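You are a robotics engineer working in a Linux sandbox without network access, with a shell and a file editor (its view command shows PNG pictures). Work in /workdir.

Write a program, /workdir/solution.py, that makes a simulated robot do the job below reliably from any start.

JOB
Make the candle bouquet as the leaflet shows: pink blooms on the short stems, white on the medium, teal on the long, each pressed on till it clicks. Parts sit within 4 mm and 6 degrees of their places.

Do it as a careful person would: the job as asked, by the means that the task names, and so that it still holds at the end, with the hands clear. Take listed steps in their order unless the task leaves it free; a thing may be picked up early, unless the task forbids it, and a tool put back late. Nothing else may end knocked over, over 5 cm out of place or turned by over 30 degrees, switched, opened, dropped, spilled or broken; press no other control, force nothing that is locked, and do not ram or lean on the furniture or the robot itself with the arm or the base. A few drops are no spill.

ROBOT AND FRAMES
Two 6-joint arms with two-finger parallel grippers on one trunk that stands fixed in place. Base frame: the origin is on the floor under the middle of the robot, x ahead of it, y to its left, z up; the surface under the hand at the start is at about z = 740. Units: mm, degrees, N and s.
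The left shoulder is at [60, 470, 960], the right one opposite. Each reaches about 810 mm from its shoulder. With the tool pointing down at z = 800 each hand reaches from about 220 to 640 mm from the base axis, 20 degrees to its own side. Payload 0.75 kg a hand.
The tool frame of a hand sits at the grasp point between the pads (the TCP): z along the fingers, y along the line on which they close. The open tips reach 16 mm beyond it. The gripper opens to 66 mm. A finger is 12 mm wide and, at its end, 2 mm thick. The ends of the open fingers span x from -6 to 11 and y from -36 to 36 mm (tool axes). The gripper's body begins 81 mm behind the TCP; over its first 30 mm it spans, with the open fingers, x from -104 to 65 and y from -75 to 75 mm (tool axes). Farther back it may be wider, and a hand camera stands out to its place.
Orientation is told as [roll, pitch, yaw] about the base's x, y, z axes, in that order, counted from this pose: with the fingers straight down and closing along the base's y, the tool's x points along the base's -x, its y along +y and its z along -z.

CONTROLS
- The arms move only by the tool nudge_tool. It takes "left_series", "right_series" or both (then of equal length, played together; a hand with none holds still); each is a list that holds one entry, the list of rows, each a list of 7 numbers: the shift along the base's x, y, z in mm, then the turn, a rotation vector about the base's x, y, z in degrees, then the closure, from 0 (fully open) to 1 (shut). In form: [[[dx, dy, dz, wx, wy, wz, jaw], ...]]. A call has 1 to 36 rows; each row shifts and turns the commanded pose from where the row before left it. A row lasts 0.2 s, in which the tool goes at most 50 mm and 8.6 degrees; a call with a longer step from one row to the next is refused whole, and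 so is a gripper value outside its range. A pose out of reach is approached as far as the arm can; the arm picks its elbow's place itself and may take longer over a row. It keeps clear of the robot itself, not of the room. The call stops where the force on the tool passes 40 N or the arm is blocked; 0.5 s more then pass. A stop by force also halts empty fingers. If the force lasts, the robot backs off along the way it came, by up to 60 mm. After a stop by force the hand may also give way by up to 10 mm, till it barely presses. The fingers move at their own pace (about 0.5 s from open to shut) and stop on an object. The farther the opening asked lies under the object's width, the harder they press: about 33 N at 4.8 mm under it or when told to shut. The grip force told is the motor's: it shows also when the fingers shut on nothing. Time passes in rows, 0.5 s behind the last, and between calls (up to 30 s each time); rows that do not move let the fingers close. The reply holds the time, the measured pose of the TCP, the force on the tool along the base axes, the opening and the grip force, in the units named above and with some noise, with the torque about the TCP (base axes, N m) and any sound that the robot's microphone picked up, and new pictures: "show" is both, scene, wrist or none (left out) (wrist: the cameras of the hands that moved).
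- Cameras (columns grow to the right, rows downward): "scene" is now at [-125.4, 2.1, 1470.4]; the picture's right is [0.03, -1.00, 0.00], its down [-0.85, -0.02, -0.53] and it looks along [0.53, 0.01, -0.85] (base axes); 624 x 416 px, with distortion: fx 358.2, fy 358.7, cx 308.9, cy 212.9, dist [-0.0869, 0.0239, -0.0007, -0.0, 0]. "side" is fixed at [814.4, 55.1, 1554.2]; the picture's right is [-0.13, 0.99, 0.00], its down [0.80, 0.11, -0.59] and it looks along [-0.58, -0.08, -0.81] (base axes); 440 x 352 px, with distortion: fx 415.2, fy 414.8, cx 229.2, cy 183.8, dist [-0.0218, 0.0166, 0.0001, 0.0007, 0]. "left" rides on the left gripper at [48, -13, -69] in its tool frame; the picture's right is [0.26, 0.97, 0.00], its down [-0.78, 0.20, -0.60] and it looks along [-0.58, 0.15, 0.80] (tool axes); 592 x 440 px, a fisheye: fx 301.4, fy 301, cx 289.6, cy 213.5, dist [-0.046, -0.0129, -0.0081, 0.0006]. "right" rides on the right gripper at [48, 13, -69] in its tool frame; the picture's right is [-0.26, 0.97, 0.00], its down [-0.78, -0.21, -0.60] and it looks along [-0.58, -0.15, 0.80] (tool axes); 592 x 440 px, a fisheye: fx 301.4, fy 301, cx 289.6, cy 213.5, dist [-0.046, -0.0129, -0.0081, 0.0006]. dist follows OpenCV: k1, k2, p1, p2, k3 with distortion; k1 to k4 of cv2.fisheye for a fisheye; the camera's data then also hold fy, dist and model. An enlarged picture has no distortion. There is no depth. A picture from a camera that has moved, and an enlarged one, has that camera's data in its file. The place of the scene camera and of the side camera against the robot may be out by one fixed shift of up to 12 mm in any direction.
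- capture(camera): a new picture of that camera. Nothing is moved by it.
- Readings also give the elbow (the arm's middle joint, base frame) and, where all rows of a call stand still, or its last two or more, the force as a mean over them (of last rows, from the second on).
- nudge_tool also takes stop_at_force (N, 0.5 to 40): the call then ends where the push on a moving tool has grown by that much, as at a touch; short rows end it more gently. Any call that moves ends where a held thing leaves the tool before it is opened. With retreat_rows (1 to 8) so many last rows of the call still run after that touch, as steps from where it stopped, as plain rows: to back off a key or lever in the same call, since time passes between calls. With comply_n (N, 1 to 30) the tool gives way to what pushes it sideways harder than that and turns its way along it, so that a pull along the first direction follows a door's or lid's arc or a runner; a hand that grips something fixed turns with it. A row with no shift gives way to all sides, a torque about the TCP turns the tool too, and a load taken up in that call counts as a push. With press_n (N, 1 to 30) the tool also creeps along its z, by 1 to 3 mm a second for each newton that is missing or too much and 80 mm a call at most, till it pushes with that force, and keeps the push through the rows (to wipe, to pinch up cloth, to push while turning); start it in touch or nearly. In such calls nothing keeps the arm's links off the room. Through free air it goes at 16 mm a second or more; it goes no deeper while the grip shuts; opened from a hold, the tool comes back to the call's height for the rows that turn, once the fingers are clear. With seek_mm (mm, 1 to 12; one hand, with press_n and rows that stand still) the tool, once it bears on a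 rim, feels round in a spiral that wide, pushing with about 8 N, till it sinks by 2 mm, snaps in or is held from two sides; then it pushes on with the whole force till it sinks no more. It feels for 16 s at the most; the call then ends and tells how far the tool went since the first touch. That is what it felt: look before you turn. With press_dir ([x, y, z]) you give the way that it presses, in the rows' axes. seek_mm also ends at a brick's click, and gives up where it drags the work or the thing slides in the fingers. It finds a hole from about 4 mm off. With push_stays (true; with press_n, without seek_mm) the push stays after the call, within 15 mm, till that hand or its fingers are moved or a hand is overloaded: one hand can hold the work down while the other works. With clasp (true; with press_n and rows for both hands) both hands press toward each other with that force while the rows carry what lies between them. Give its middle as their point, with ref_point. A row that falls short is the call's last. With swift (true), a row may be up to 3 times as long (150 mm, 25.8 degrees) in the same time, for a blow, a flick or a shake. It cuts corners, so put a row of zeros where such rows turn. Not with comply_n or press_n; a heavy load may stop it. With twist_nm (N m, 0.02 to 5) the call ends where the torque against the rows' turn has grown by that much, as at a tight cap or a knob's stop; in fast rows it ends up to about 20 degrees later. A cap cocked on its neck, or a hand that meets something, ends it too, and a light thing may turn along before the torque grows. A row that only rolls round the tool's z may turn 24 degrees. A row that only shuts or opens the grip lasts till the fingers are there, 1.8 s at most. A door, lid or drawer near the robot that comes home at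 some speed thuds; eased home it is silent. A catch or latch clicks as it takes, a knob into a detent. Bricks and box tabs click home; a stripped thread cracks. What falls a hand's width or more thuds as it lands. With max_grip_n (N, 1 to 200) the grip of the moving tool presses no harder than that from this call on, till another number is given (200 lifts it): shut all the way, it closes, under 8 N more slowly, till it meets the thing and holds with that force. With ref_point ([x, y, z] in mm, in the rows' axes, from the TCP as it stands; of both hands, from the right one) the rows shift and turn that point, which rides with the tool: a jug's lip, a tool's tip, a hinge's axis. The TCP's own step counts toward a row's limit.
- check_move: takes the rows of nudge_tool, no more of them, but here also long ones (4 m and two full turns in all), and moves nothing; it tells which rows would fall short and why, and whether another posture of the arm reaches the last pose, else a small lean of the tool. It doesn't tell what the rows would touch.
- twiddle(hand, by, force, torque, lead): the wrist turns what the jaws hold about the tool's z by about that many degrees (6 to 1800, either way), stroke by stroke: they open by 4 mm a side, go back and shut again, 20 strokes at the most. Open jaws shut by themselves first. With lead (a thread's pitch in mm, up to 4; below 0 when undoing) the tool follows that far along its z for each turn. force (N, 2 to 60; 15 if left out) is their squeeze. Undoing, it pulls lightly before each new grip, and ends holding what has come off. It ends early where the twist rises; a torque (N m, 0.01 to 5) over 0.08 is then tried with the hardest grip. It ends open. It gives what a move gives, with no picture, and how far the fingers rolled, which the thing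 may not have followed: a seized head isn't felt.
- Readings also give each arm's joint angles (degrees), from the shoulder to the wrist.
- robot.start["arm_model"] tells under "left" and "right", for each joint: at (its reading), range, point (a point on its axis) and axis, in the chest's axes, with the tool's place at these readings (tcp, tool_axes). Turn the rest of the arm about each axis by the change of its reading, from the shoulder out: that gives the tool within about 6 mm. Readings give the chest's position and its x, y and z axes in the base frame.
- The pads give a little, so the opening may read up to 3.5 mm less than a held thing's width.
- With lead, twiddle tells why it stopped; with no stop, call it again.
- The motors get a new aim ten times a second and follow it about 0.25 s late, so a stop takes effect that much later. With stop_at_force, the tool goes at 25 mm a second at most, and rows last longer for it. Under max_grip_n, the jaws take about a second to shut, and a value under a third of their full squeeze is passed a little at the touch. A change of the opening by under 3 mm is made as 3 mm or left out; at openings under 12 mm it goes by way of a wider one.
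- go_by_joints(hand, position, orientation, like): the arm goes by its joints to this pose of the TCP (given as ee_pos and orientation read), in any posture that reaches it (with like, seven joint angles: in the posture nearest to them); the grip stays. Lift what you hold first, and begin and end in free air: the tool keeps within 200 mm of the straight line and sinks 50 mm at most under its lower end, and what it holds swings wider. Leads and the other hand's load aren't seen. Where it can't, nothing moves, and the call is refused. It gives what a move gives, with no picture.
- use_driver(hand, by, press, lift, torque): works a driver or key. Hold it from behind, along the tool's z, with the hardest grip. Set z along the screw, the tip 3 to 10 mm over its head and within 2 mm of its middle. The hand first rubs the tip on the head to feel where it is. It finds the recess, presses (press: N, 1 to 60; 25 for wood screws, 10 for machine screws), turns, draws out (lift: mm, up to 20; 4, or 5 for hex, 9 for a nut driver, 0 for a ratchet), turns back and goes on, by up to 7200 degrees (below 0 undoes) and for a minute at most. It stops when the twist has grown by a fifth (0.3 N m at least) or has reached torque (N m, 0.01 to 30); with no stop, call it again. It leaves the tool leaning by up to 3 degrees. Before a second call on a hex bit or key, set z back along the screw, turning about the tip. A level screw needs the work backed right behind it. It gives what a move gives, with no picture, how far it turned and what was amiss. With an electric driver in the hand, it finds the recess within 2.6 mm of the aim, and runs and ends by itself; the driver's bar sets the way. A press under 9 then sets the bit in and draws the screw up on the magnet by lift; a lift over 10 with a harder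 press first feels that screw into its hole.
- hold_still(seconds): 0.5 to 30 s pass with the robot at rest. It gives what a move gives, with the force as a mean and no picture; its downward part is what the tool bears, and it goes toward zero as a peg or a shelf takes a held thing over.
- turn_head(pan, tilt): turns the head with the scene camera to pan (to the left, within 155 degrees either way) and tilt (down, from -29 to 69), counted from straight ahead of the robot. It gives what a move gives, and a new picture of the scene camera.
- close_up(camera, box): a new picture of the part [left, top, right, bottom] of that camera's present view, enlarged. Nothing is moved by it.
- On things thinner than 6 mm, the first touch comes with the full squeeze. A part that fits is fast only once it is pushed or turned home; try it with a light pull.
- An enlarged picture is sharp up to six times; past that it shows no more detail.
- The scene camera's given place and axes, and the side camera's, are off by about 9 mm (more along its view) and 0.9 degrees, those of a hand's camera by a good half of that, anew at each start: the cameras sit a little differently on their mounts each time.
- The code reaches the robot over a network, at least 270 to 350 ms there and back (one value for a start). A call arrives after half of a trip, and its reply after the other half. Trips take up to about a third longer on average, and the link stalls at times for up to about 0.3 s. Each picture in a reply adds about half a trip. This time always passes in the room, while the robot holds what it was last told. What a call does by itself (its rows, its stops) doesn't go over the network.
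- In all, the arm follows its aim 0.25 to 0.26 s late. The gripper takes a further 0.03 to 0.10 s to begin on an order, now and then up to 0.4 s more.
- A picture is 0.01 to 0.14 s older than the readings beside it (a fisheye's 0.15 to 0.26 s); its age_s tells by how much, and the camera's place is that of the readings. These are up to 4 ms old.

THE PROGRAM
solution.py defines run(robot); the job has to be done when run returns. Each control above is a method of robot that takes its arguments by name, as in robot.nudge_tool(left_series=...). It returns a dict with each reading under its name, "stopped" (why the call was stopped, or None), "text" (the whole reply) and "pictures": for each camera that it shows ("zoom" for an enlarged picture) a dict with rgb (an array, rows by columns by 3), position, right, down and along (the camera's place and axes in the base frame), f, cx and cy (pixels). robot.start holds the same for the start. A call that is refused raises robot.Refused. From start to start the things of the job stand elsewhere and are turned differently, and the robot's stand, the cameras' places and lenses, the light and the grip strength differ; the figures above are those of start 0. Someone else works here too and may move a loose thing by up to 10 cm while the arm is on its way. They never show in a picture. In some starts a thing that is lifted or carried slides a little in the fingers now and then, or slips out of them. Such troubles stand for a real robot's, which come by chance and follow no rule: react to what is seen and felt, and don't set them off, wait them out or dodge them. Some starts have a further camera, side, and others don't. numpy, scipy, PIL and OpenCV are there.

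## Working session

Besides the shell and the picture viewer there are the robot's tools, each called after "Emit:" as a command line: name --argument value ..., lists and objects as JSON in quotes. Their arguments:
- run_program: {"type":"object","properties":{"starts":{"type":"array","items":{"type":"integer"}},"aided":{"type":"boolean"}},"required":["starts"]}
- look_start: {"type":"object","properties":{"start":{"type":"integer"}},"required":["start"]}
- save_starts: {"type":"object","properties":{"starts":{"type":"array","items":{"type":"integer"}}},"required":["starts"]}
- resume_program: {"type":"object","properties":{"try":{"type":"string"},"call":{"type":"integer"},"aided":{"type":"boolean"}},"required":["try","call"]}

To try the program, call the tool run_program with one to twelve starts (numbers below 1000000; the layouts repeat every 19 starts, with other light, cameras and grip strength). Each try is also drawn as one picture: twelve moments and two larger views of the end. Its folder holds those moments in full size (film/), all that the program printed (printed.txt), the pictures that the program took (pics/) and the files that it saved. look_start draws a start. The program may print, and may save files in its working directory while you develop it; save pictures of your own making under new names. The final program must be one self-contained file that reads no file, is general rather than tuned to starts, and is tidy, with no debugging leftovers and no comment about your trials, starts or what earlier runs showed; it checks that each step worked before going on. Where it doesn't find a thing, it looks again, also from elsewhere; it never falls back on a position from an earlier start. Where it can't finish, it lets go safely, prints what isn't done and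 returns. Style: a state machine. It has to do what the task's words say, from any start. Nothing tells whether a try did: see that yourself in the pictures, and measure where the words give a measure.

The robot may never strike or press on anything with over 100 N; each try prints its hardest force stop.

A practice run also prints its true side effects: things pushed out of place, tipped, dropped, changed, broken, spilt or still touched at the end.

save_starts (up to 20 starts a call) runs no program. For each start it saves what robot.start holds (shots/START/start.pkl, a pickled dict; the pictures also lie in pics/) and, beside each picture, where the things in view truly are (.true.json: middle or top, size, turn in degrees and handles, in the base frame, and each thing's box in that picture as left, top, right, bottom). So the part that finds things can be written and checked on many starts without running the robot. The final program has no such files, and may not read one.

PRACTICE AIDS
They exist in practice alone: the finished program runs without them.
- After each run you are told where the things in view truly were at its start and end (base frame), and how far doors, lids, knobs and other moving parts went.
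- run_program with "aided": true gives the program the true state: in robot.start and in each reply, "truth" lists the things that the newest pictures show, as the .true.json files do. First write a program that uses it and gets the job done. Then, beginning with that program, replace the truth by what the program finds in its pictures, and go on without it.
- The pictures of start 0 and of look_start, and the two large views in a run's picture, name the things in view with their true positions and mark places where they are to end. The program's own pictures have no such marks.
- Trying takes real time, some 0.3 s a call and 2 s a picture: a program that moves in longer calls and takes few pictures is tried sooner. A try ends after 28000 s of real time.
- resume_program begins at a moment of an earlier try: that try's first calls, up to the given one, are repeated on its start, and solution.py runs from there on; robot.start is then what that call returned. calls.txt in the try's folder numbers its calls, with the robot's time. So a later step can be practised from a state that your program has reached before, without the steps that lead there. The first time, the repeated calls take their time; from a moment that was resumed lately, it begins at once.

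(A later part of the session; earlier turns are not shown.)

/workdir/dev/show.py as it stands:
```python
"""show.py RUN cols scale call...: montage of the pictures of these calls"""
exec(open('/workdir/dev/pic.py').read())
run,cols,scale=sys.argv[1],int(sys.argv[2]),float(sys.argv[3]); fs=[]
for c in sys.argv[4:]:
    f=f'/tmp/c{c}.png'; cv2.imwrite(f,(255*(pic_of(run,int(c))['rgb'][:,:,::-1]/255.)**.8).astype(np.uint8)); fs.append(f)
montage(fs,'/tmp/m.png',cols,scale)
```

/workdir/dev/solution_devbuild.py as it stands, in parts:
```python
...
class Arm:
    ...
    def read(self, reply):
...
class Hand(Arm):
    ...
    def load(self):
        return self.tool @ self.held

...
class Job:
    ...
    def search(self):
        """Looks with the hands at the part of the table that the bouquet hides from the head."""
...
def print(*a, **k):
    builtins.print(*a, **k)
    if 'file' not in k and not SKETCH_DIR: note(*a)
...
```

Emit:
resume_program --try "015_start0" --call 110

```text
start 0: the program ran to its end; ended at 212 s after 0 calls; force stops 0; side effects: bouquet bloom short0 broken; bouquet bloom short0 is still touched; picture: runs/018_start0/film.png
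truly, at the start (base frame, mm): planter block middle [455.0, 44.0, 770.0], turned 79.0 degrees; short stem middle [310.0, 210.0, 792.0], turned -90.0 degrees; short stem middle [355.0, 210.0, 792.0], turned -90.0 degrees; medium stem middle [399.0, 210.0, 807.0], turned -90.0 degrees; medium stem middle [445.0, 211.0, 807.0], turned -90.0 degrees; long stem middle [492.0, 209.0, 822.0], turned -90.0 degrees; pink bloom candle middle [309.0, -139.0, 753.0], turned 49.0 degrees; pink bloom candle middle [421.0, -117.0, 753.0], turned -10.0 degrees; white bloom candle middle [251.0, 26.0, 753.0], turned 3.0 degrees; white bloom candle middle [506.0, -233.0, 753.0], turned -73.0 degrees; teal bloom candle middle [316.0, -26.0, 753.0], turned 175.0 degrees; bouquet leaflet middle [665.0, -26.0, 873.0], turned -91.0 degrees
truly, at the end (base frame, mm): planter block middle [455.0, 45.0, 770.0], turned 79.0 degrees; short stem middle [413.0, 17.0, 807.0], turned -96.0 degrees; short stem middle [497.0, 73.0, 807.0], turned -78.0 degrees; medium stem middle [399.0, 210.0, 807.0], turned -90.0 degrees; medium stem middle [445.0, 211.0, 807.0], turned -90.0 degrees; long stem middle [492.0, 209.0, 822.0], turned -90.0 degrees; pink bloom candle middle [310.0, -141.0, 754.0], turned 50.0 degrees; pink bloom candle middle [421.0, -117.0, 753.0], turned -10.0 degrees; white bloom candle middle [251.0, 26.0, 753.0], turned 3.0 degrees; white bloom candle middle [506.0, -233.0, 753.0], turned -73.0 degrees; teal bloom candle middle [316.0, -26.0, 753.0], turned 175.0 degrees; bouquet leaflet middle [665.0, -26.0, 873.0], turned -91.0 degrees
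time_s: 211.4
left_ee_pos: [312.5, -141.6, 766.4]
left_orientation: [-2.7, -36.2, -81.6]
left_force: [-1.8, 2.6, 2.4]
left_mean force: [-2.11, 4.14, 2.51]
left_torque: [0.08, 0.01, -0.07]
left_grip_width: 40.7
left_gripper_force: 28.5
left_joint angles: [63.6, 58.1, 0.0, 60.0, 26.6, 30.6, -38.2]
lef
```

```bash
cd /workdir && cat > solution.py <<'E'
def run(robot):
    r = robot.nudge_tool(left_series=[[[0,0,0,0,0,0,1.0]]*2], max_grip_n=27)
    print(r["left_grip_width"], r["left_gripper_force"], r["time_s"])
    r = robot.nudge_tool(left_series=[[[0,0,8,0,0,0,1.0]]*5])
    print(r["left_grip_width"], r["left_gripper_force"], r["time_s"])
E
```

```text
(no output)
```

Emit:
resume_program --try "015_start0" --call 109

```text
start 0: the program ran to its end; ended at 213 s after 2 calls; force stops 0; side effects: bouquet bloom short0 is still touched; picture: runs/019_start0/film.png
truly, at the start (base frame, mm): planter block middle [455.0, 44.0, 770.0], turned 79.0 degrees; short stem middle [310.0, 210.0, 792.0], turned -90.0 degrees; short stem middle [355.0, 210.0, 792.0], turned -90.0 degrees; medium stem middle [399.0, 210.0, 807.0], turned -90.0 degrees; medium stem middle [445.0, 211.0, 807.0], turned -90.0 degrees; long stem middle [492.0, 209.0, 822.0], turned -90.0 degrees; pink bloom candle middle [309.0, -139.0, 753.0], turned 49.0 degrees; pink bloom candle middle [421.0, -117.0, 753.0], turned -10.0 degrees; white bloom candle middle [251.0, 26.0, 753.0], turned 3.0 degrees; white bloom candle middle [506.0, -233.0, 753.0], turned -73.0 degrees; teal bloom candle middle [316.0, -26.0, 753.0], turned 175.0 degrees; bouquet leaflet middle [665.0, -26.0, 873.0], turned -91.0 degrees
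truly, at the end (base frame, mm): planter block middle [455.0, 45.0, 770.0], turned 79.0 degrees; short stem middle [413.0, 17.0, 807.0], turned -96.0 degrees; short stem middle [497.0, 73.0, 807.0], turned -78.0 degrees; medium stem middle [399.0, 210.0, 807.0], turned -90.0 degrees; medium stem middle [445.0, 211.0, 807.0], turned -90.0 degrees; long stem middle [492.0, 209.0, 822.0], turned -90.0 degrees; pink bloom candle middle [309.0, -136.0, 771.0], turned 50.0 degrees; pink bloom candle middle [421.0, -117.0, 753.0], turned -10.0 degrees; white bloom candle middle [251.0, 26.0, 753.0], turned 3.0 degrees; white bloom candle middle [506.0, -233.0, 753.0], turned -73.0 degrees; teal bloom candle middle [316.0, -26.0, 753.0], turned 175.0 degrees; bouquet leaflet middle [665.0, -26.0, 873.0], turned -91.0 degrees
43.3 24.7 211.1
43.3 24.7 212.9
```

```bash
cd /workdir && cat > solution.py <<'E'
def run(robot):
    r = robot.nudge_tool(left_series=[[[0,0,0,0,0,0,1.0]]*2], max_grip_n=32)
    print(r["left_grip_width"], r["left_gripper_force"], r["time_s"])
    r = robot.nudge_tool(left_series=[[[0,0,8,0,0,0,1.0]]*5])
    print(r["left_grip_width"], r["left_gripper_force"], r["time_s"])
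E
```

```text
(no output)
```

Emit:
resume_program --try "015_start0" --call 109

```text
start 0: the program ran to its end; ended at 213 s after 2 calls; force stops 0; side effects: bouquet bloom short0 broken; bouquet bloom short0 is still touched; picture: runs/020_start0/film.png
truly, at the start (base frame, mm): planter block middle [455.0, 44.0, 770.0], turned 79.0 degrees; short stem middle [310.0, 210.0, 792.0], turned -90.0 degrees; short stem middle [355.0, 210.0, 792.0], turned -90.0 degrees; medium stem middle [399.0, 210.0, 807.0], turned -90.0 degrees; medium stem middle [445.0, 211.0, 807.0], turned -90.0 degrees; long stem middle [492.0, 209.0, 822.0], turned -90.0 degrees; pink bloom candle middle [309.0, -139.0, 753.0], turned 49.0 degrees; pink bloom candle middle [421.0, -117.0, 753.0], turned -10.0 degrees; white bloom candle middle [251.0, 26.0, 753.0], turned 3.0 degrees; white bloom candle middle [506.0, -233.0, 753.0], turned -73.0 degrees; teal bloom candle middle [316.0, -26.0, 753.0], turned 175.0 degrees; bouquet leaflet middle [665.0, -26.0, 873.0], turned -91.0 degrees
truly, at the end (base frame, mm): planter block middle [455.0, 45.0, 770.0], turned 79.0 degrees; short stem middle [413.0, 17.0, 807.0], turned -96.0 degrees; short stem middle [497.0, 73.0, 807.0], turned -78.0 degrees; medium stem middle [399.0, 210.0, 807.0], turned -90.0 degrees; medium stem middle [445.0, 211.0, 807.0], turned -90.0 degrees; long stem middle [492.0, 209.0, 822.0], turned -90.0 degrees; pink bloom candle middle [309.0, -137.0, 773.0], turned 50.0 degrees; pink bloom candle middle [421.0, -117.0, 753.0], turned -10.0 degrees; white bloom candle middle [251.0, 26.0, 753.0], turned 3.0 degrees; white bloom candle middle [506.0, -233.0, 753.0], turned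 -73.0 degrees; teal bloom candle middle [316.0, -26.0, 753.0], turned 175.0 degrees; bouquet leaflet middle [665.0, -26.0, 873.0], turned -91.0 degrees
40.7 29.4 211.4
40.7 29.4 213.2
```

```bash
cd /workdir && cp dev/solution_devbuild.py solution.py; awk -F'[][ ]' '$2>=168 && $2<=222' runs/015_start12/notes.txt | cut -c1-200
```

```text
[170 324s] rack shift [-20.  -2.  -5.] 1.3
[170 324s] stem [ 4.35 -6.64 -2.57 -1.04 -1.1   0.  ] 135 0.96 [1.2  2.8  0.6  1.35 0.58 1.  ]
[170 324s] station 1 seen [387.63 248.3  736.4 ] planned [406.4 254.  745. ] miss [ -7.29 -25.86 -58.8   -0.48  -1.62   0.07] trim [ 3.82  4.63 -1.98]
[173 328s] stem [ 3.5  -3.01  0.7   0.64 -0.4   0.01] 137 0.96 [0.68 1.03 0.04 0.58 0.38 1.  ]
[173 328s] station 2 seen [392.08 244.13 744.08] planned [406.4 254.  745. ] miss [ 15.38 -25.87  -6.82   0.81  -0.58   0.1 ] trim [ 4.29  4.26 -2.43]
[175 331s] stem [-0.5   2.01  0.49  1.93  1.11  0.  ] 140 0.99 [0.71 0.93 0.08 0.5  0.38 1.  ]
[175 331s] station 2 seen [396.06 245.3  747.01] planned [406.4 254.  745. ] miss [ 4.16  0.1   4.71  2.19  1.22 -0.04] trim [ 4.19  2.04 -2.47]
[177 333s] stem [-1.3   1.03 -0.22  0.22  0.31  0.  ] 140 0.99 [0.65 0.93 0.05 0.49 0.34 1.  ]
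[177 333s] station 2 seen [396.06 246.55 746.61] planned [406.4 254.  745. ] miss [-0.04  1.05  1.31  0.11  0.31  0.1 ] trim [ 4.06  1.7  -2.37]
[178 335s] width 5.6
[179 338s] == PLANT
[181 340s] stem [ 1.77 -4.62  0.76 -0.21 -0.14 -0.  ] 78 0.53 [0.61 2.76 0.43 1.56 0.37 1.  ]
[181 340s] held change [ 17.57   1.15 -19.44  -0.08  15.78   0.08]
[184 348s] planter [-0.09  0.    0.06 -0.   -0.03  0.  ] 176 0.91
[185 348s] planter [-1.05 -0.79  9.   -6.55 -2.95 -0.49] 161 0.86
[185 348s] stem [ 0.14 -1.89 -1.85 -5.49 -0.4   0.  ] 122 0.56 [0.13 0.21 0.2  2.17 0.73 1.  ]
[185 348s] drift [ 17.52 -15.37   3.  ] match 0.74 spread 0.22 trim [ 4.1  -3.78 -2.85]
[185 348s]    stem error [  5.01 -10.55   1.39] tilt 1.28 11
[185 348s] miss 70.0 [17.51  4.95 22.4 ] 1.28
[187 352s] planter [-0.03  0.02 -0.04  0.    0.01 -0.01] 173 0.89
[188 352s] planter [-0.06 -0.02  0.09 -0.08  0.    0.01] 168 0.89
[188 352s] stem [ 0.54 -1.32  0.61 -0.38 -0.26  0.01] 127 0.59 [0.12 0.16 0.22 1.27 0.53 1.  ]
[188 352s] drift [ 18.66 -11.1    3.56] match 0.84 spread 0.17 trim [ 3.96 -4.19 -2.69]
[188 352s]    stem error [ 4.43 -9.43  2.35] tilt 6.49 17
[188 352s] miss 28.0 [ 1.91  4.07 44.75] 6.49
[190 355s] planter [-0.04 -0.09 -0.01  0.01 -0.01 -0.  ] 169 0.87
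[191 355s] planter [-0.08  0.05  0.    0.    0.02  0.01] 159 0.85
[191 355s] stem [ 0.5  -1.86  0.24 -1.05  0.15 -0.  ] 104 0.48 [0.11 0.15 0.21 1.27 0.56 1.  ]
[191 355s] drift [19.38 -9.33  1.78] match 0.86 spread 0.16 trim [ 4.1  -5.21 -2.95]
[191 355s]    stem error [ 5.12 -8.17  1.39] tilt 3.29 13
[191 355s] miss 7.0 [-1.44 -0.31 20.49] 3.29
[195 360s] planter [ 0.02 -0.   -0.04 -0.02 -0.01 -0.01] 167 0.86
[196 360s] planter [-0.01  0.    0.03  0.    0.03  0.  ] 155 0.82
[196 360s] stem [ 0.7  -2.13 -1.16 -0.79 -0.12  0.  ] 100 0.46 [0.11 0.16 0.24 1.24 0.55 1.  ]
[196 360s] drift [18.88 -8.23  0.65] match 0.87 spread 0.18 trim [ 4.06 -6.01 -2.96]
[196 360s]    stem error [ 4.44 -7.87  0.95] tilt 0.59 9
[196 360s] miss 7.0 [-0.28  0.91 -2.04] 0.59
[197 364s] sink -10.0 [0.77 0.06 0.59] [-2.7  3.7  2.4]
[198 364s] planter [-0.02  0.01  0.04  0.02  0.    0.  ] 159 0.82
[199 364s] planter [-0.02 -0.02 -0.03 -0.03  0.01  0.01] 148 0.79
[199 364s] stem [-1.45  1.78  0.    0.24  0.61  0.  ] 66 0.4 [0.24 0.48 0.5  1.52 0.68 1.  ]
[200 368s] sink -34.0 [ 2.15 -5.89  9.46] [ 2.6 -3.9  6.8]
[201 370s] sink -34.0 [ 2.05 -5.48  9.16] [ 0.8 -2.3 12.4]
[202 372s] sink -34.0 [ 1.95 -5.64  8.75] [-0.6 -2.1 16.3]
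[202 372s] Trouble: the stem doesn't go into its hole
[202 372s] == RECOVER
[206 379s] == SURVEY
[209 392s] planter [-2.56  0.93  4.33 -0.02  0.   -0.48] 149 0.94
[211 392s] survey planter [399.95  35.37] -2.3 rack [315.8 254. ] 0 leaflet (array([597., 117.]), 4) [('w', 320, -122), ('w', 394, 158), ('t', 518, -116)]
[212 392s]    errors [('pl', [6, -7]), ('lo', [5, -5]), ('wh', [5, -5]), ('wh', [6, -5]), ('te', [5, -6])]
[215 392s] == PLAN
[215 392s] move medium left ('slot', 3) 4 30.0 -58.87 -71.57 0.35
[215 392s] == FETCH
[216 399s]    reply nudge_tool None thud, thud, thud
[218 403s] rack shift [ -6. -10.   0.] 1.18
[218 403s] stem [  0.   -10.58  -4.94  -2.85   1.93   0.02] 119 0.88 [1.52 2.37 1.06 1.35 0.86 1.  ]
[218 403s] station 1 seen [450.96 241.2  737.71] planned [451.7 254.  745. ] miss [ 14.02 -37.64 -53.29  -2.5    0.96  -0.34] trim [ 1.29 -4.56 -1.52]
[221 408s] stem [-4.8   5.45  2.48 -3.68 -2.35  0.01] 142 0.99 [0.68 0.85 0.11 0.45 0.37 1.  ]
[221 408s] station 2 seen [444.36 253.01 743.51] planned [451.7 254.  745. ] miss [  8.16 -10.29  -8.19  -3.76  -2.64  -0.2 ] trim [ 1.42 -0.2  -1.53]
```

```bash
cd /workdir && cat dev/pic.py dev/replay.py; python3 dev/show.py runs/015_start12 3 0.7 177 181 184 185 196 199; python3 - <<'E'
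import pickle
L=pickle.load(open('/workdir/runs/015_start12/log.pkl','rb'))
for i in range(177,218):
    n,kw,r=L[i]
    if isinstance(r,str): print(i,n,r); continue
    if 'left_ee_pos' in r: print(i,n,list(kw)[:1],r['left_ee_pos'],r['left_orientation'],r['left_grip_width'],r['left_gripper_force'],r.get('stopped'),r.get('heard'))
    if r.get('truth') : print('      ',[(t['centre'],t['tilt']) for t in r['truth'] if t['name'].startswith('medium') and abs(t['centre'][0]-445)+abs(t['centre'][1]-259)>12][-1:])
E
```

```text
exec(open('/workdir/dev/an2.py').read())
def pic_of(run,call):
    log=pickle.load(open(run+'/log.pkl','rb')); nums=sorted({int(os.path.basename(f).split('_')[0]) for f in glob.glob(run+'/pics/*.png')})
    for i,(n,kw,r) in enumerate(log):
        if isinstance(r,dict) and r['pictures']:
            k=nums.pop(0)
            if i==call:
                c,p=next(iter(r['pictures'].items())); p['rgb']=cv2.imread(f'{run}/pics/{k:03d}_{c}.png')[:,:,::-1].copy(); return p
"""replay.py RUNDIR [own]: reruns the program on recorded replies, drawing the fits into /tmp/sk"""
import sys, os, shutil
exec(open('/workdir/dev/an2.py').read())
d = sys.argv[1]
if len(sys.argv) > 2 and sys.argv[2] == 'own': exec(compile(open(d + '/solution.py').read(), 'solution', 'exec'))
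else: exec(compile(open('/workdir/dev/dbg.py').read(), 'dbg', 'exec'))
SKETCH_DIR = '/tmp/sk'; shutil.rmtree(SKETCH_DIR, ignore_errors=True); os.makedirs(SKETCH_DIR)
class End(BaseException): pass
class Fake:
    class Refused(Exception): pass
    def __init__(self):
        self.log = pickle.load(open(d + '/log.pkl', 'rb')); self.i = 0; self.nums = sorted({int(os.path.basename(f).split('_')[0]) for f in glob.glob(d + '/pics/*.png')}); self.start = self.reply('start')
    def reply(self, name):
        if name != 'nudge_tool':
            while self.i < len(self.log) and (self.log[self.i][0] == 'nudge_tool' or (self.log[self.i][0] != name and self.log[self.i][1] == dict(camera='scene'))): self.reply(self.log[self.i][0])
        elif self.i < len(self.log) and self.log[self.i][0] != name:
            self.extra += 1
            if self.extra > 40: raise End(f'{self.i} {name}')
            return dict(self.last, heard='')
        if self.i >= len(self.log) or self.log[self.i][0] != name: raise End(f'{self.i} {name}')
        self.extra = 0; Tap.calls = self.i
        if name == 'nudge_tool' and isinstance(self.log[self.i][2], dict): self.last = self.log[self.i][2]
        r = self.log[self.i][2]
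        if isinstance(r, str): self.i += 1; raise self.Refused(r)
        n = self.nums.pop(0) if r['pictures'] else 0
        for c, p in r['pictures'].items(): p['rgb'] = cv2.imread(f'{d}/pics/{n:03d}_{c}.png')[:, :, ::-1].copy()
        self.i += 1; return r
    def __getattr__(self, name):
        def call(**kw):
            if name == 'nudge_tool':
                r = self.reply(name)
                j = self.i
                while j < len(self.log) and self.log[j][0] == 'nudge_tool': j += 1
                return r
            r = self.reply(name)
            for h in JOB[0].hands.values(): Arm.read(h, dict(self.last, heard=''))
            return r
        return call
JOB = []
_init = Job.__init__
def _job_init(self, robot): JOB.append(self); _init(self, robot)
Job.__init__ = _job_init
try: run(Fake())
except End as e: print('diverged at', e)
       [([399.0, 260.0, 807.0], 1)]
178 nudge_tool ['left_series'] [396.1, 245.3, 835.4] [6.7, -41.6, -65.8] 5.6 30.9 None None
       [([399.0, 260.0, 807.0], 1)]
179 nudge_tool ['left_series'] [394.9, 243.4, 894.5] [6.5, -41.6, -65.6] 5.4 30.9 None None
       [([398.0, 256.0, 868.0], 2)]
180 nudge_tool ['left_series'] [372.0, 74.8, 978.7] [6.9, -50.8, -86.2] 5.4 31.1 None None
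       [([379.0, 80.0, 953.0], 11)]
       [([379.0, 80.0, 953.0], 11)]
182 nudge_tool ['right_series'] [372.1, 74.7, 978.5] [6.9, -50.8, -86.2] 5.4 30.9 None None
       [([379.0, 80.0, 953.0], 11)]
183 nudge_tool ['right_series'] [372.1, 74.7, 978.5] [6.9, -50.8, -86.2] 5.4 31.0 None None
       [([379.0, 80.0, 953.0], 11)]
       [([379.0, 80.0, 953.0], 11)]
       [([379.0, 80.0, 953.0], 11)]
186 nudge_tool ['left_series'] [352.4, 81.2, 958.3] [9.0, -57.9, -88.0] 5.4 30.6 None None
       [([362.0, 86.0, 932.0], 17)]
       [([362.0, 86.0, 932.0], 17)]
       [([362.0, 86.0, 932.0], 17)]
189 nudge_tool ['left_series'] [349.8, 70.2, 915.1] [7.9, -53.7, -87.7] 5.4 30.6 None None
       [([359.0, 77.0, 888.0], 13)]
       [([359.0, 77.0, 888.0], 13)]
       [([359.0, 77.0, 888.0], 13)]
192 nudge_tool ['left_series'] [350.3, 65.5, 895.1] [8.3, -50.4, -87.8] 5.4 31.4 None None
       [([360.0, 74.0, 868.0], 10)]
193 nudge_tool ['left_series'] [351.6, 64.5, 895.6] [8.3, -50.6, -87.9] 5.4 31.3 None None
       [([361.0, 73.0, 868.0], 10)]
194 nudge_tool ['left_series'] [351.7, 66.1, 893.7] [7.7, -50.2, -87.2] 5.4 31.2 None None
       [([361.0, 75.0, 866.0], 9)]
       [([361.0, 75.0, 866.0], 9)]
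       [([361.0, 75.0, 866.0], 9)]
197 nudge_tool ['left_series'] [352.5, 64.3, 879.3] [8.0, -49.6, -87.3] 5.4 30.9 None None
       [([362.0, 73.0, 852.0], 9)]
       [([362.0, 73.0, 852.0], 9)]
       [([362.0, 73.0, 852.0], 9)]
200 nudge_tool ['left_series'] [352.9, 60.2, 864.2] [8.9, -50.8, -88.5] 2.5 31.2 None None
       [([362.0, 72.0, 848.0], 7)]
201 nudge_tool ['left_series'] [352.7, 60.3, 863.9] [9.0, -50.6, -88.8] 2.5 30.6 None None
       [([362.0, 72.0, 848.0], 7)]
202 nudge_tool ['left_series'] [353.2, 60.3, 863.5] [8.4, -50.7, -87.9] 2.5 31.2 None None
       [([362.0, 72.0, 848.0], 7)]
203 nudge_tool ['left_series'] [353.3, 60.4, 863.3] [8.3, -50.7, -87.7] 2.5 31.1 None None
       [([362.0, 72.0, 847.0], 7)]
204 nudge_tool ['left_series'] [351.2, 73.7, 876.3] [6.0, -48.1, -85.7] 2.5 31.0 None None
       [([359.0, 85.0, 861.0], 5)]
205 nudge_tool ['left_series'] [348.8, 78.2, 986.4] [9.3, -59.4, -88.6] 2.5 31.5 None None
       [([357.0, 86.0, 972.0], 17)]
206 nudge_tool ['right_series'] [348.8, 78.3, 986.4] [9.3, -59.4, -88.6] 2.5 30.7 None None
       [([357.0, 86.0, 972.0], 17)]
207 nudge_tool ['left_series'] [301.0, 397.7, 1056.4] [0.7, -0.4, -20.8] 2.2 30.8 None None
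       [([283.0, 398.0, 1048.0], 46)]
208 nudge_tool ['right_series'] [301.0, 397.8, 1056.5] [0.8, -0.4, -20.8] 2.2 30.5 None None
       [([283.0, 398.0, 1048.0], 46)]
       [([283.0, 398.0, 1048.0], 46)]
       [([283.0, 398.0, 1049.0], 46)]
       [([283.0, 398.0, 1049.0], 46)]
       [([283.0, 398.0, 1049.0], 46)]
       [([283.0, 398.0, 1049.0], 46)]
       [([283.0, 398.0, 1049.0], 46)]
       [([283.0, 398.0, 1049.0], 46)]
216 nudge_tool ['left_series'] [300.7, 398.6, 1056.8] [0.8, -0.5, -20.6] 26.1 0.1 None thud, thud, thud
       [([508.0, 585.0, 86.0], 165)]
217 nudge_tool ['left_series'] [423.5, 301.1, 895.0] [4.3, -23.7, -61.1] 26.1 0.0 None None
       [([423.0, 518.0, 5.0], 88)]
```

View /tmp/m.png

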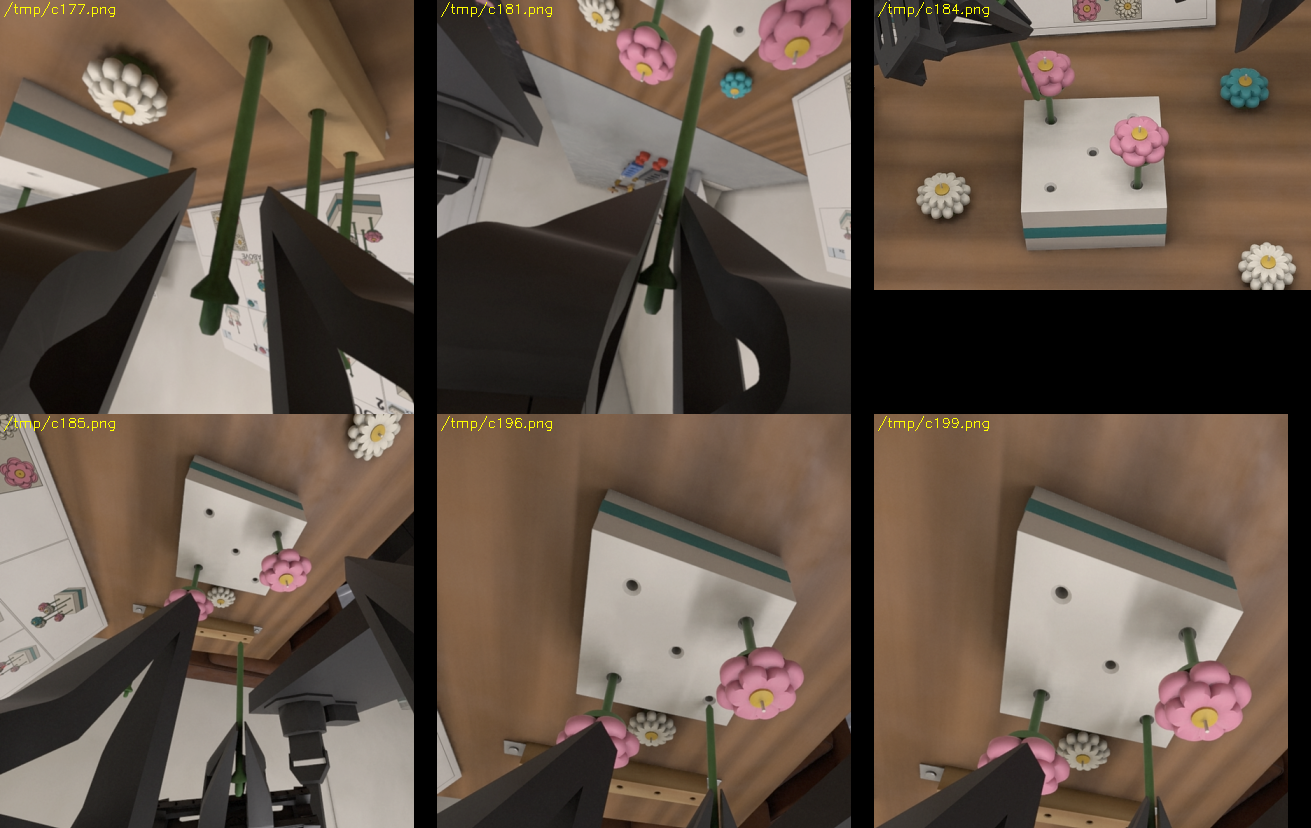

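```bash
cd /workdir && cat > dev/slides.py <<'E'
"""slides.py RUNPREFIX: true place of the held part in the tool frame during each hold; prints jumps"""
import sys,glob,pickle,numpy as np
from scipy.spatial.transform import Rotation
np.set_printoptions(precision=1,suppress=True)
for d in sorted(glob.glob(f'/workdir/runs/{sys.argv[1]}_start*'),key=lambda d:int(d.split('start')[-1])):
    try: L=pickle.load(open(d+'/log.pkl','rb'))
    except Exception: continue
    out=[]
    for h in ('left','right'):
        prev=None
        for i,(n,kw,r) in enumerate(L):
            if isinstance(r,str) or h+'_ee_pos' not in r or not r.get('truth'): continue
            if r[h+'_gripper_force']<5: prev=None; continue
            R=Rotation.from_euler('xyz',r[h+'_orientation'],degrees=True).as_matrix()@np.diag([-1,1,-1.]); p=np.array(r[h+'_ee_pos'])
            word='bloom' if r[h+'_grip_width']>20 else 'stem'
            c=[(R.T@(np.array(t['centre'])-p),t) for t in r['truth'] if word in t['name']]
            if not c: continue
            v,t=min(c,key=lambda x:np.linalg.norm(x[0]))
            if np.linalg.norm(v)>60: continue
            if prev is not None:
                moved=np.linalg.norm(p-prev[1]); j=np.linalg.norm(v-prev[0])
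                if j>3+0.025*moved or abs(r[h+'_grip_width']-prev[2])>0.9: out.append(f"   call {i} {h} {t['name'][:12]} jump {v-prev[0]} moved {moved:.0f} tilt {prev[3]}->{t['tilt']} width {prev[2]}->{r[h+'_grip_width']}")
            prev=(v,p,r[h+'_grip_width'],t['tilt'])
    print(d.split('/')[-1]); 
    for o in out: print(o)
E
python3 dev/slides.py '01[345]' | head -70; python3 - <<'E'
import glob,re,numpy as np
for kind in ('stem','bloom'):
  rows=[]
  for f in sorted(glob.glob('/workdir/runs/01[45]_start*/notes.txt')):
    L=open(f).read().splitlines()
    for a,b in zip(L,L[1:]):
        if 'held change' in b and f'] {kind}' in a:
            share=float(re.search(r'\] (\d+) ([\d.]+) \[',a)[2]); v=np.array(re.search(r'change \[(.*)\]',b)[1].split(),float)
            rows.append((share,*v,f.split('/')[-2],b.split()[0]))
  A=np.array([r[:7] for r in rows]); print(kind,len(A),'share pct',np.percentile(A[:,0],[0,5,25,50,100]),'median',np.median(A[:,1:],0),'std',A[:,1:].std(0).round(2))
  for r in rows:
    if r[0]<0.65 or np.abs(r[4:6]).max()>3 or np.abs(r[1:4]).max()>5: print('   ',r)
E
```

```text
015_start0
015_start1
014_start2
013_start2
015_start3
   call 109 left pink bloom c jump [-8.3  5.6 -1.4] moved 257 tilt 0->3 width 41.0->41.0
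   call 217 left medium stem jump [-9.   9.1 -0.6] moved 116 tilt 2->13 width 5.4->5.4
015_start4
014_start5
013_start5
015_start6
   call 255 left medium stem jump [  6.7 -10.7  -6.7] moved 186 tilt 1->12 width 4.7->4.7
   call 72 right short stem jump [13.3  2.1 -4.8] moved 214 tilt 0->5 width 5.0->5.0
   call 123 right pink bloom c jump [-5.6 -1.9  0.1] moved 110 tilt 1->3 width 41.8->41.8
   call 124 right pink bloom c jump [ 0.5 12.3 -5.4] moved 167 tilt 3->3 width 41.8->41.8
   call 169 right pink bloom c jump [-3.1  9.9 -4.3] moved 203 tilt 2->2 width 41.2->41.2
   call 211 right medium stem jump [  4.8 -11.    0.1] moved 235 tilt 2->9 width 5.4->5.4
   call 305 right white bloom  jump [ 2.6 12.8 -4.2] moved 189 tilt 1->3 width 41.8->41.8
   call 349 right white bloom  jump [-10.6  11.8  -1. ] moved 292 tilt 1->4 width 41.6->41.4
015_start7
015_start8
015_start9
   call 37 right short stem jump [-6.2  5.8 -9.5] moved 170 tilt 1->8 width 5.9->5.9
015_start10
   call 188 left medium stem jump [-9.5  0.4 -4.5] moved 195 tilt 2->14 width 6.0->6.0
015_start11
   call 149 right pink bloom c jump [ 1.1  6.4 -3.1] moved 119 tilt 0->2 width 43.7->43.7
   call 412 right teal bloom c jump [-17.2  -1.1   8.4] moved 502 tilt 1->5 width 43.1->43.1
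015_start12
   call 200 left medium stem jump [ -6.3   0.9 -10. ] moved 16 tilt 9->7 width 5.4->2.5
   call 207 left medium stem jump [  0.8 -14.3   6. ] moved 330 tilt 17->46 width 2.5->2.2
014_start13
   call 185 right medium stem jump [1.9 9.3 3.6] moved 251 tilt 1->10 width 6.5->6.5
   call 316 right white bloom  jump [10.5 -5.   0.9] moved 328 tilt 1->5 width 41.0->41.0
   call 401 right teal bloom c jump [10.4 -2.6  2. ] moved 307 tilt 1->5 width 41.0->41.0
015_start14
013_start18
   call 33 right short stem jump [-3.8 -6.2 -5.2] moved 236 tilt 1->8 width 5.8->5.8
stem 74 share pct [0.53  0.57  0.655 0.745 0.92 ] median [-0.33   0.445  0.01  -0.015  0.075  0.   ] std [3.33 0.61 3.26 0.23 2.88 0.21]
    (0.61, np.float64(-1.39), np.float64(0.48), np.float64(0.47), np.float64(0.18), np.float64(-1.74), np.float64(-0.12), '014_start13', '[77')
    (0.63, np.float64(0.18), np.float64(1.79), np.float64(-0.3), np.float64(-0.16), np.float64(-0.15), np.float64(0.26), '014_start13', '[360')
    (0.84, np.float64(-6.45), np.float64(0.86), np.float64(4.0), np.float64(-0.27), np.float64(-3.16), np.float64(0.22), '014_start2', '[241')
    (0.68, np.float64(-5.59), np.float64(-0.8), np.float64(3.89), np.float64(0.14), np.float64(-3.24), np.float64(-0.1), '014_start5', '[183')
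    (0.57, np.float64(3.8), np.float64(0.36), np.float64(-4.52), np.float64(-0.32), np.float64(4.11), np.float64(0.33), '015_start1', '[199')
    (0.6, np.float64(-4.58), np.float64(0.39), np.float64(3.16), np.float64(-0.26), np.float64(-4.35), np.float64(0.27), '015_start11', '[73')
    (0.56, np.float64(-6.77), np.float64(0.86), np.float64(5.32), np.float64(-0.34), np.float64(-4.79), np.float64(0.38), '015_start11', '[187')
    (0.65, np.float64(5.73), np.float64(1.02), np.float64(-5.59), np.float64(-0.44), np.float64(7.88), np.float64(0.36), '015_start12', '[36')
    (0.53, np.float64(17.57), np.float64(1.15), np.float64(-19.44), np.float64(-0.08), np.float64(15.78), np.float64(0.08), '015_start12', '[181')
    (0.81, np.float64(4.44), np.float64(1.12), np.float64(-3.63), np.float64(-0.14), np.float64(3.14), np.float64(0.14), '015_start14', '[345')
    (0.61, np.float64(0.63), np.float64(0.18), np.float64(-1.03), np.float64(0.59), np.float64(3.33), np.float64(-0.54), '015_start4', '[34')
    (0.6, np.float64(-2.62), np.float64(0.92), np.float64(1.28), np.float64(0.01), np.float64(-1.3), np.float64(-0.02), '015_start4', '[74')
    (0.59, np.float64(-2.22), np.float64(0.96), np.float64(1.34), np.float64(-0.06), np.float64(-0.95), np.float64(0.04), '015_start4', '[239')
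    (0.57, np.float64(-0.06), np.float64(1.08), np.float64(0.61), np.float64(-0.01), np.float64(-0.22), np.float64(0.01), '015_start4', '[365')
    (0.54, np.float64(4.27), np.float64(-0.64), np.float64(-4.42), np.float64(0.21), np.float64(9.44), np.float64(-0.25), '015_start6', '[34')
    (0.64, np.float64(4.27), np.float64(0.11), np.float64(2.68), np.float64(0.14), np.float64(2.95), np.float64(-0.08), '015_start6', '[256')
    (0.88, np.float64(-3.29), np.float64(0.28), np.float64(1.38), np.float64(-0.07), np.float64(-3.14), np.float64(0.02), '015_start7', '[71')
    (0.68, np.float64(-7.43), np.float64(-0.31), np.float64(-12.65), np.float64(0.33), np.float64(0.98), np.float64(-0.32), '015_start7', '[351')
    (0.61, np.float64(-0.39), np.float64(0.95), np.float64(-0.31), np.float64(0.27), np.float64(2.8), np.float64(-0.21), '015_start8', '[33')
    (0.64, np.float64(0.7), np.float64(0.43), np.float64(-1.12), np.float64(0.18), np.float64(3.28), np.float64(-0.18), '015_start8', '[71')
    (0.65, np.float64(2.75), np.float64(-0.06), np.float64(-3.05), np.float64(0.31), np.float64(3.09), np.float64(-0.27), '015_start8', '[189')
    (0.58, np.float64(-0.26), np.float64(0.58), np.float64(0.7), np.float64(0.02), np.float64(-0.3), np.float64(-0.01), '015_start8', '[343')
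    (0.72, np.float64(1.48), np.float64(-0.01), np.float64(-2.05), np.float64(0.09), np.float64(3.26), np.float64(-0.08), '015_start9', '[79')
bloom 74 share pct [0.63   0.6565 0.7025 0.83   0.97  ] median [-1.18  -0.085  1.08  -0.04  -0.305  0.03 ] std [1.32 0.65 1.37 0.77 1.32 0.62]
    (0.63, np.float64(-3.1), np.float64(1.31), np.float64(0.81), np.float64(-1.18), np.float64(-1.31), np.float64(0.9), '015_start0', '[115')
    (0.64, np.float64(-2.17), np.float64(0.39), np.float64(3.06), np.float64(0.57), np.float64(-0.57), np.float64(-0.41), '015_start0', '[150')
    (0.91, np.float64(2.7), np.float64(-0.19), np.float64(-3.4), np.float64(0.57), np.float64(3.13), np.float64(-0.41), '015_start11', '[114')
    (0.81, np.float64(-1.43), np.float64(-1.38), np.float64(1.16), np.float64(2.27), np.float64(-4.15), np.float64(-2.55), '015_start11', '[415')
    (0.72, np.float64(-5.32), np.float64(0.27), np.float64(5.41), np.float64(0.32), np.float64(-5.25), np.float64(-0.13), '015_start3', '[158')
    (0.64, np.float64(3.32), np.float64(0.14), np.float64(-4.16), np.float64(0.19), np.float64(-0.16), np.float64(-0.17), '015_start4', '[418')
    (0.69, np.float64(-3.01), np.float64(0.07), np.float64(2.83), np.float64(-1.67), np.float64(-3.51), np.float64(1.4), '015_start6', '[352')
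```

```bash
cd /workdir && cat dev/rec.py dev/refit.py dev/an2.py dev/sub.py dev/build.sh; awk -F'[][ ]' '$2>=349 && $2<=362' runs/015_start7/notes.txt | cut -c1-160; python3 - <<'E'
import glob,re,numpy as np
sh=[];ent=[]
for f in sorted(glob.glob('/workdir/runs/01[45]_start*/notes.txt')):
    L=open(f).read().splitlines()
    for a,b in zip(L,L[1:]):
        if '] drift' in b: sh.append((float(re.search(r'\] (\d+) ([\d.]+) \[',a)[2]),f.split('/')[-2],b.split()[0]))
        if '] sink -34' in b or '] sink -25' in b or '] sink -16' in b:
            if '] stem' in a: ent.append((float(re.search(r'\] (\d+) ([\d.]+) \[',a)[2]),f.split('/')[-2],b.split()[0]))
print(np.percentile([s[0] for s in sh],[0,2,5,10,25,50]),sorted(sh)[:12]); print(np.percentile([s[0] for s in ent],[0,2,5,10,25,50]),sorted(ent)[:6])
E
```

```text
"""rec.py RUNDIR: replays with the run's own code and stores the inputs of every stem and bloom fit"""
import sys
sys.argv.append('own')
src=open('/workdir/dev/replay.py').read().replace("try: run(Fake())","""
REC=[]
def pack(views): return [(v.picture,v.cam.p,v.cam.R,getattr(v,'gains',None)) for v in views]
WHITE={}
_fp,_fs,_fb=fit_planter,fit_stem,fit_bloom
def cam_name(v):
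    if v.picture['position'][2]>1400: return 'head'
    return min(JOB[0].hands.values(),key=lambda h:np.linalg.norm(h.pose([48,0,-69])-v.picture['position'])).name
def fit_planter(view, guess, *a):
    p=_fp(view,guess,*a)
    if p and cam_name(view) not in WHITE:
        px=view.project(p(np.array([[x,y,0] for x in (-50,-18,18,50) for y in (-50,-18,18,50)])))
        c=np.median(view.sample(np.float32(view.picture['rgb']),px)[view.shows(px)],axis=0); WHITE[cam_name(view)]=c[1]/c
    return p
def pack(views): return [(v.picture,v.cam.p,v.cam.R,WHITE[cam_name(v)]) for v in views]
def fit_stem(views,kind,guess,*a,**k):
    f=_fs(views,kind,guess,*a,**k); REC.append(('stem',Tap.calls,pack(views),kind,(guess.p,guess.R),a,k,(f.pose.p,f.pose.R),f.share)); return f
def fit_bloom(view,o,guess,*a):
    f=_fb(view,o,guess,*a); REC.append(('bloom',Tap.calls,pack([view]),o.__name__,(guess.p,guess.R),a,{},(f.pose.p,f.pose.R),f.share)); return f
def sketch(*a): pass
try: run(Fake())""")
exec(src)
pickle.dump(REC,open('/tmp/rec_'+os.path.basename(d)+'.pkl','wb'))
exec(open('/workdir/dev/an2.py').read())
def note(*a): pass
def sketch(*a): pass
def views_of(pk):
    out=[]
    for pic,p,R,g in pk:
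        o=Optics(); o.gains=np.float32(g); v=View(pic,o); v.cam=Pose(p,R); out.append(v)
    return out
def records(kind=None,pat='*'):
    for f in sorted(glob.glob(f'/tmp/rec_{pat}.pkl')):
        for r in pickle.load(open(f,'rb')):
            if kind in (None,r[0]): yield (f[9:-4],)+r
def refit(r):
    run,what,call,pk,kind,g,a,k,res,share=r; vs=views_of(pk)
    return vs,(fit_stem(vs,kind,Pose(*g),*a,**k) if what=='stem' else fit_bloom(vs[0],globals()[kind],Pose(*g),*a))
if __name__=='__main__':
    last=None; S=[]
    for r in records(*sys.argv[1:]):
        vs,f=refit(r)
        if r[0]!=last: print('\n'+r[0]); last=r[0]
        S.append((r[-1],f.share))
        print(f'{r[2]}{r[1][0]} {r[-1]*100:.0f}>{f.share*100:.0f}',end=' | ')
    print(np.mean(S,axis=0))
import sys, json, glob, pickle, os
sys.path.insert(0,'/workdir/dev')
for _f in sorted(glob.glob('/workdir/src/*.py')): exec(compile(open(_f).read(),_f,'exec'))
from montage import montage
np.set_printoptions(precision=2, suppress=True, linewidth=200)
def load(f):
    p=json.load(open(f[:-4]+'.json')); p['rgb']=cv2.imread(f)[:,:,::-1].copy()
    for k in ('position','right','down','along'): p[k]=np.array(p[k])
    return p
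def draw(view,pose,outlines_from,scale=1,reach=1.0,im=None,gamma=0.7):
    if im is None:
        im=(255*(np.ascontiguousarray(view.picture['rgb'][:,:,::-1])/255.)**gamma).astype(np.uint8)
        im=cv2.resize(im,None,fx=scale,fy=scale,interpolation=cv2.INTER_CUBIC)
    for o in outlines_from(pose.inv()(view.cam.p)):
        if not len(o.points): continue
        e,n,s,f,sh=find_edges(view,pose,o,reach); u=view.project(pose(o.points))
        for a,b,ok in zip(u,e,f):
            if np.abs(a).max()>5000: continue
            good=ok and np.linalg.norm(a-b)<max(1.1,0.25*np.median(s))
            cv2.circle(im,tuple(int(v) for v in np.round((a+.5)*scale-.5)),1,(255,0,255) if good else (0,0,255),-1)
    return im
def rectify(view,pose,xr,zr,k=20):
    # picture of the plane through the thing's axis that faces the camera
    eye=pose.inv()(view.cam.p); a=unit(np.cross(UP,eye))
    X,Z=np.meshgrid(np.arange(xr[0],xr[1],1/k),np.arange(zr[1],zr[0],-1/k))
    im=view.sample(view.rgb,view.project(pose(X[...,None]*a+Z[...,None]*UP)))
    im=np.ascontiguousarray((255*(im/255)**.6).astype(np.uint8)[:,:,::-1])
    for z in range(int(zr[0]),int(zr[1])):
        y=int((zr[1]-z)*k); cv2.line(im,(0,y),(12 if z%5==0 else 5,y),(0,255,255))
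        if z%5==0: cv2.putText(im,str(z),(14,y+4),0,.4,(0,255,255))
    for x in range(int(xr[0]),int(xr[1])):
        u=int((x-xr[0])*k); cv2.line(im,(u,0),(u,12 if x%5==0 else 5),(0,255,255))
    return im
import glob
def sub(a, b):
    """replaces the one place in src/*.py where a stands"""
    hits=[f for f in sorted(glob.glob('/workdir/src/*.py')) if a in open(f).read()]
    assert len(hits)==1 and open(hits[0]).read().count(a)==1, (hits, a[:80])
    s=open(hits[0]).read(); open(hits[0],'w').write(s.replace(a,b))
def cut(start, end, new):
    """replaces from start up to (not including) end"""
    hits=[f for f in sorted(glob.glob('/workdir/src/*.py')) if start in open(f).read()]
    assert len(hits)==1, (hits,start)
    s=open(hits[0]).read(); assert s.count(start)==1, start
    i=s.index(start); j=s.index(end,i+1) if end else len(s); open(hits[0],'w').write(s[:i]+new+s[j:])
#!/bin/bash
cd /workdir
if [ "$1" = final ]; then cat src/*.py | grep -v '# DBG$' > solution.py; else cat src/*.py dev/dbg.py $1 > solution.py; fi
python3 -c "compile(open('solution.py').read(),'s','exec')"
[351 613s] stem [-0.35 -0.12  0.76  0.29  1.04 -0.02] 96 0.68 [1.37 0.89 0.36 0.42 0.6  0.99]
[351 613s] held change [ -7.43  -0.31 -12.65   0.33   0.98  -0.32]
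[354 621s] planter [ 0.12  0.06  0.39 -0.01 -0.02 -0.05] 144 0.87
[355 621s] planter [ 0.41 -2.91  1.07 -2.34 -1.74  0.38] 145 0.91
[355 621s] stem [ 0.4   0.16 -1.99 -0.21 -0.14 -0.  ] 201 0.92 [0.14 0.13 0.18 0.25 0.21 1.  ]
[355 621s] drift [-1.84 10.53 -6.08] match 0.97 spread 0.14 trim [-4.94  0.88  2.12]
[355 621s]    stem error [0.56 1.19 0.13] tilt 11.63 12
[355 621s] miss 70.0 [-5.19 14.65 69.71] 11.63
[358 627s] planter [ 0.05 -0.08 -0.07 -0.    0.01  0.  ] 145 0.87
[359 627s] planter [-0.27  0.23  0.04  0.01  0.01  0.02] 146 0.92
[359 627s] stem [ 0.55  0.45 -1.6   0.27  0.05  0.01] 212 0.96 [0.09 0.11 0.14 0.17 0.13 1.  ]
[359 627s] drift [-2.19 10.49 -5.64] match 1.0 spread 0.11 trim [-5.08  1.09  2.21]
[359 627s]    stem error [1.08 0.52 0.01] tilt 5.93 6
[359 627s] miss 28.0 [-0.63  0.65 42.42] 5.93
[361 630s] planter [ 0.11 -0.01 -0.17 -0.    0.01  0.01] 137 0.86
[362 630s] planter [-0.03  0.05  0.    0.02  0.01 -0.03] 143 0.9
[362 630s] stem [-0.6   0.99 -1.55  0.03  0.05  0.  ] 203 0.93 [0.08 0.09 0.13 0.13 0.1  1.  ]
[362 630s] drift [-2.7  11.44 -5.19] match 1.0 spread 0.09 trim [-5.08  1.14  2.2 ]
[362 630s]    stem error [0.2  0.25 0.43] tilt 1.8 2
[362 630s] miss 7.0 [-2.16  1.48 20.46] 1.8
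[0.46  0.644 0.695 0.74  0.85  0.91 ] [(0.46, '015_start12', '[196'), (0.48, '015_start12', '[191'), (0.54, '015_start6', '[270'), (0.56, '015_start12', '[185'), (0.59, '015_start12', '[188'), (0.64, '015_start8', '[240'), (0.65, '014_start13', '[371'), (0.66, '015_start6', '[266'), (0.66, '015_start7', '[248'), (0.66, '015_start9', '[238'), (0.68, '015_start14', '[355'), (0.68, '015_start7', '[244')]
[0.4    0.5112 0.68   0.703  0.8125 0.87  ] [(0.4, '015_start12', '[200'), (0.41, '015_start6', '[274'), (0.63, '014_start13', '[92'), (0.68, '015_start14', '[198'), (0.68, '015_start7', '[252'), (0.69, '015_start8', '[247')]
```

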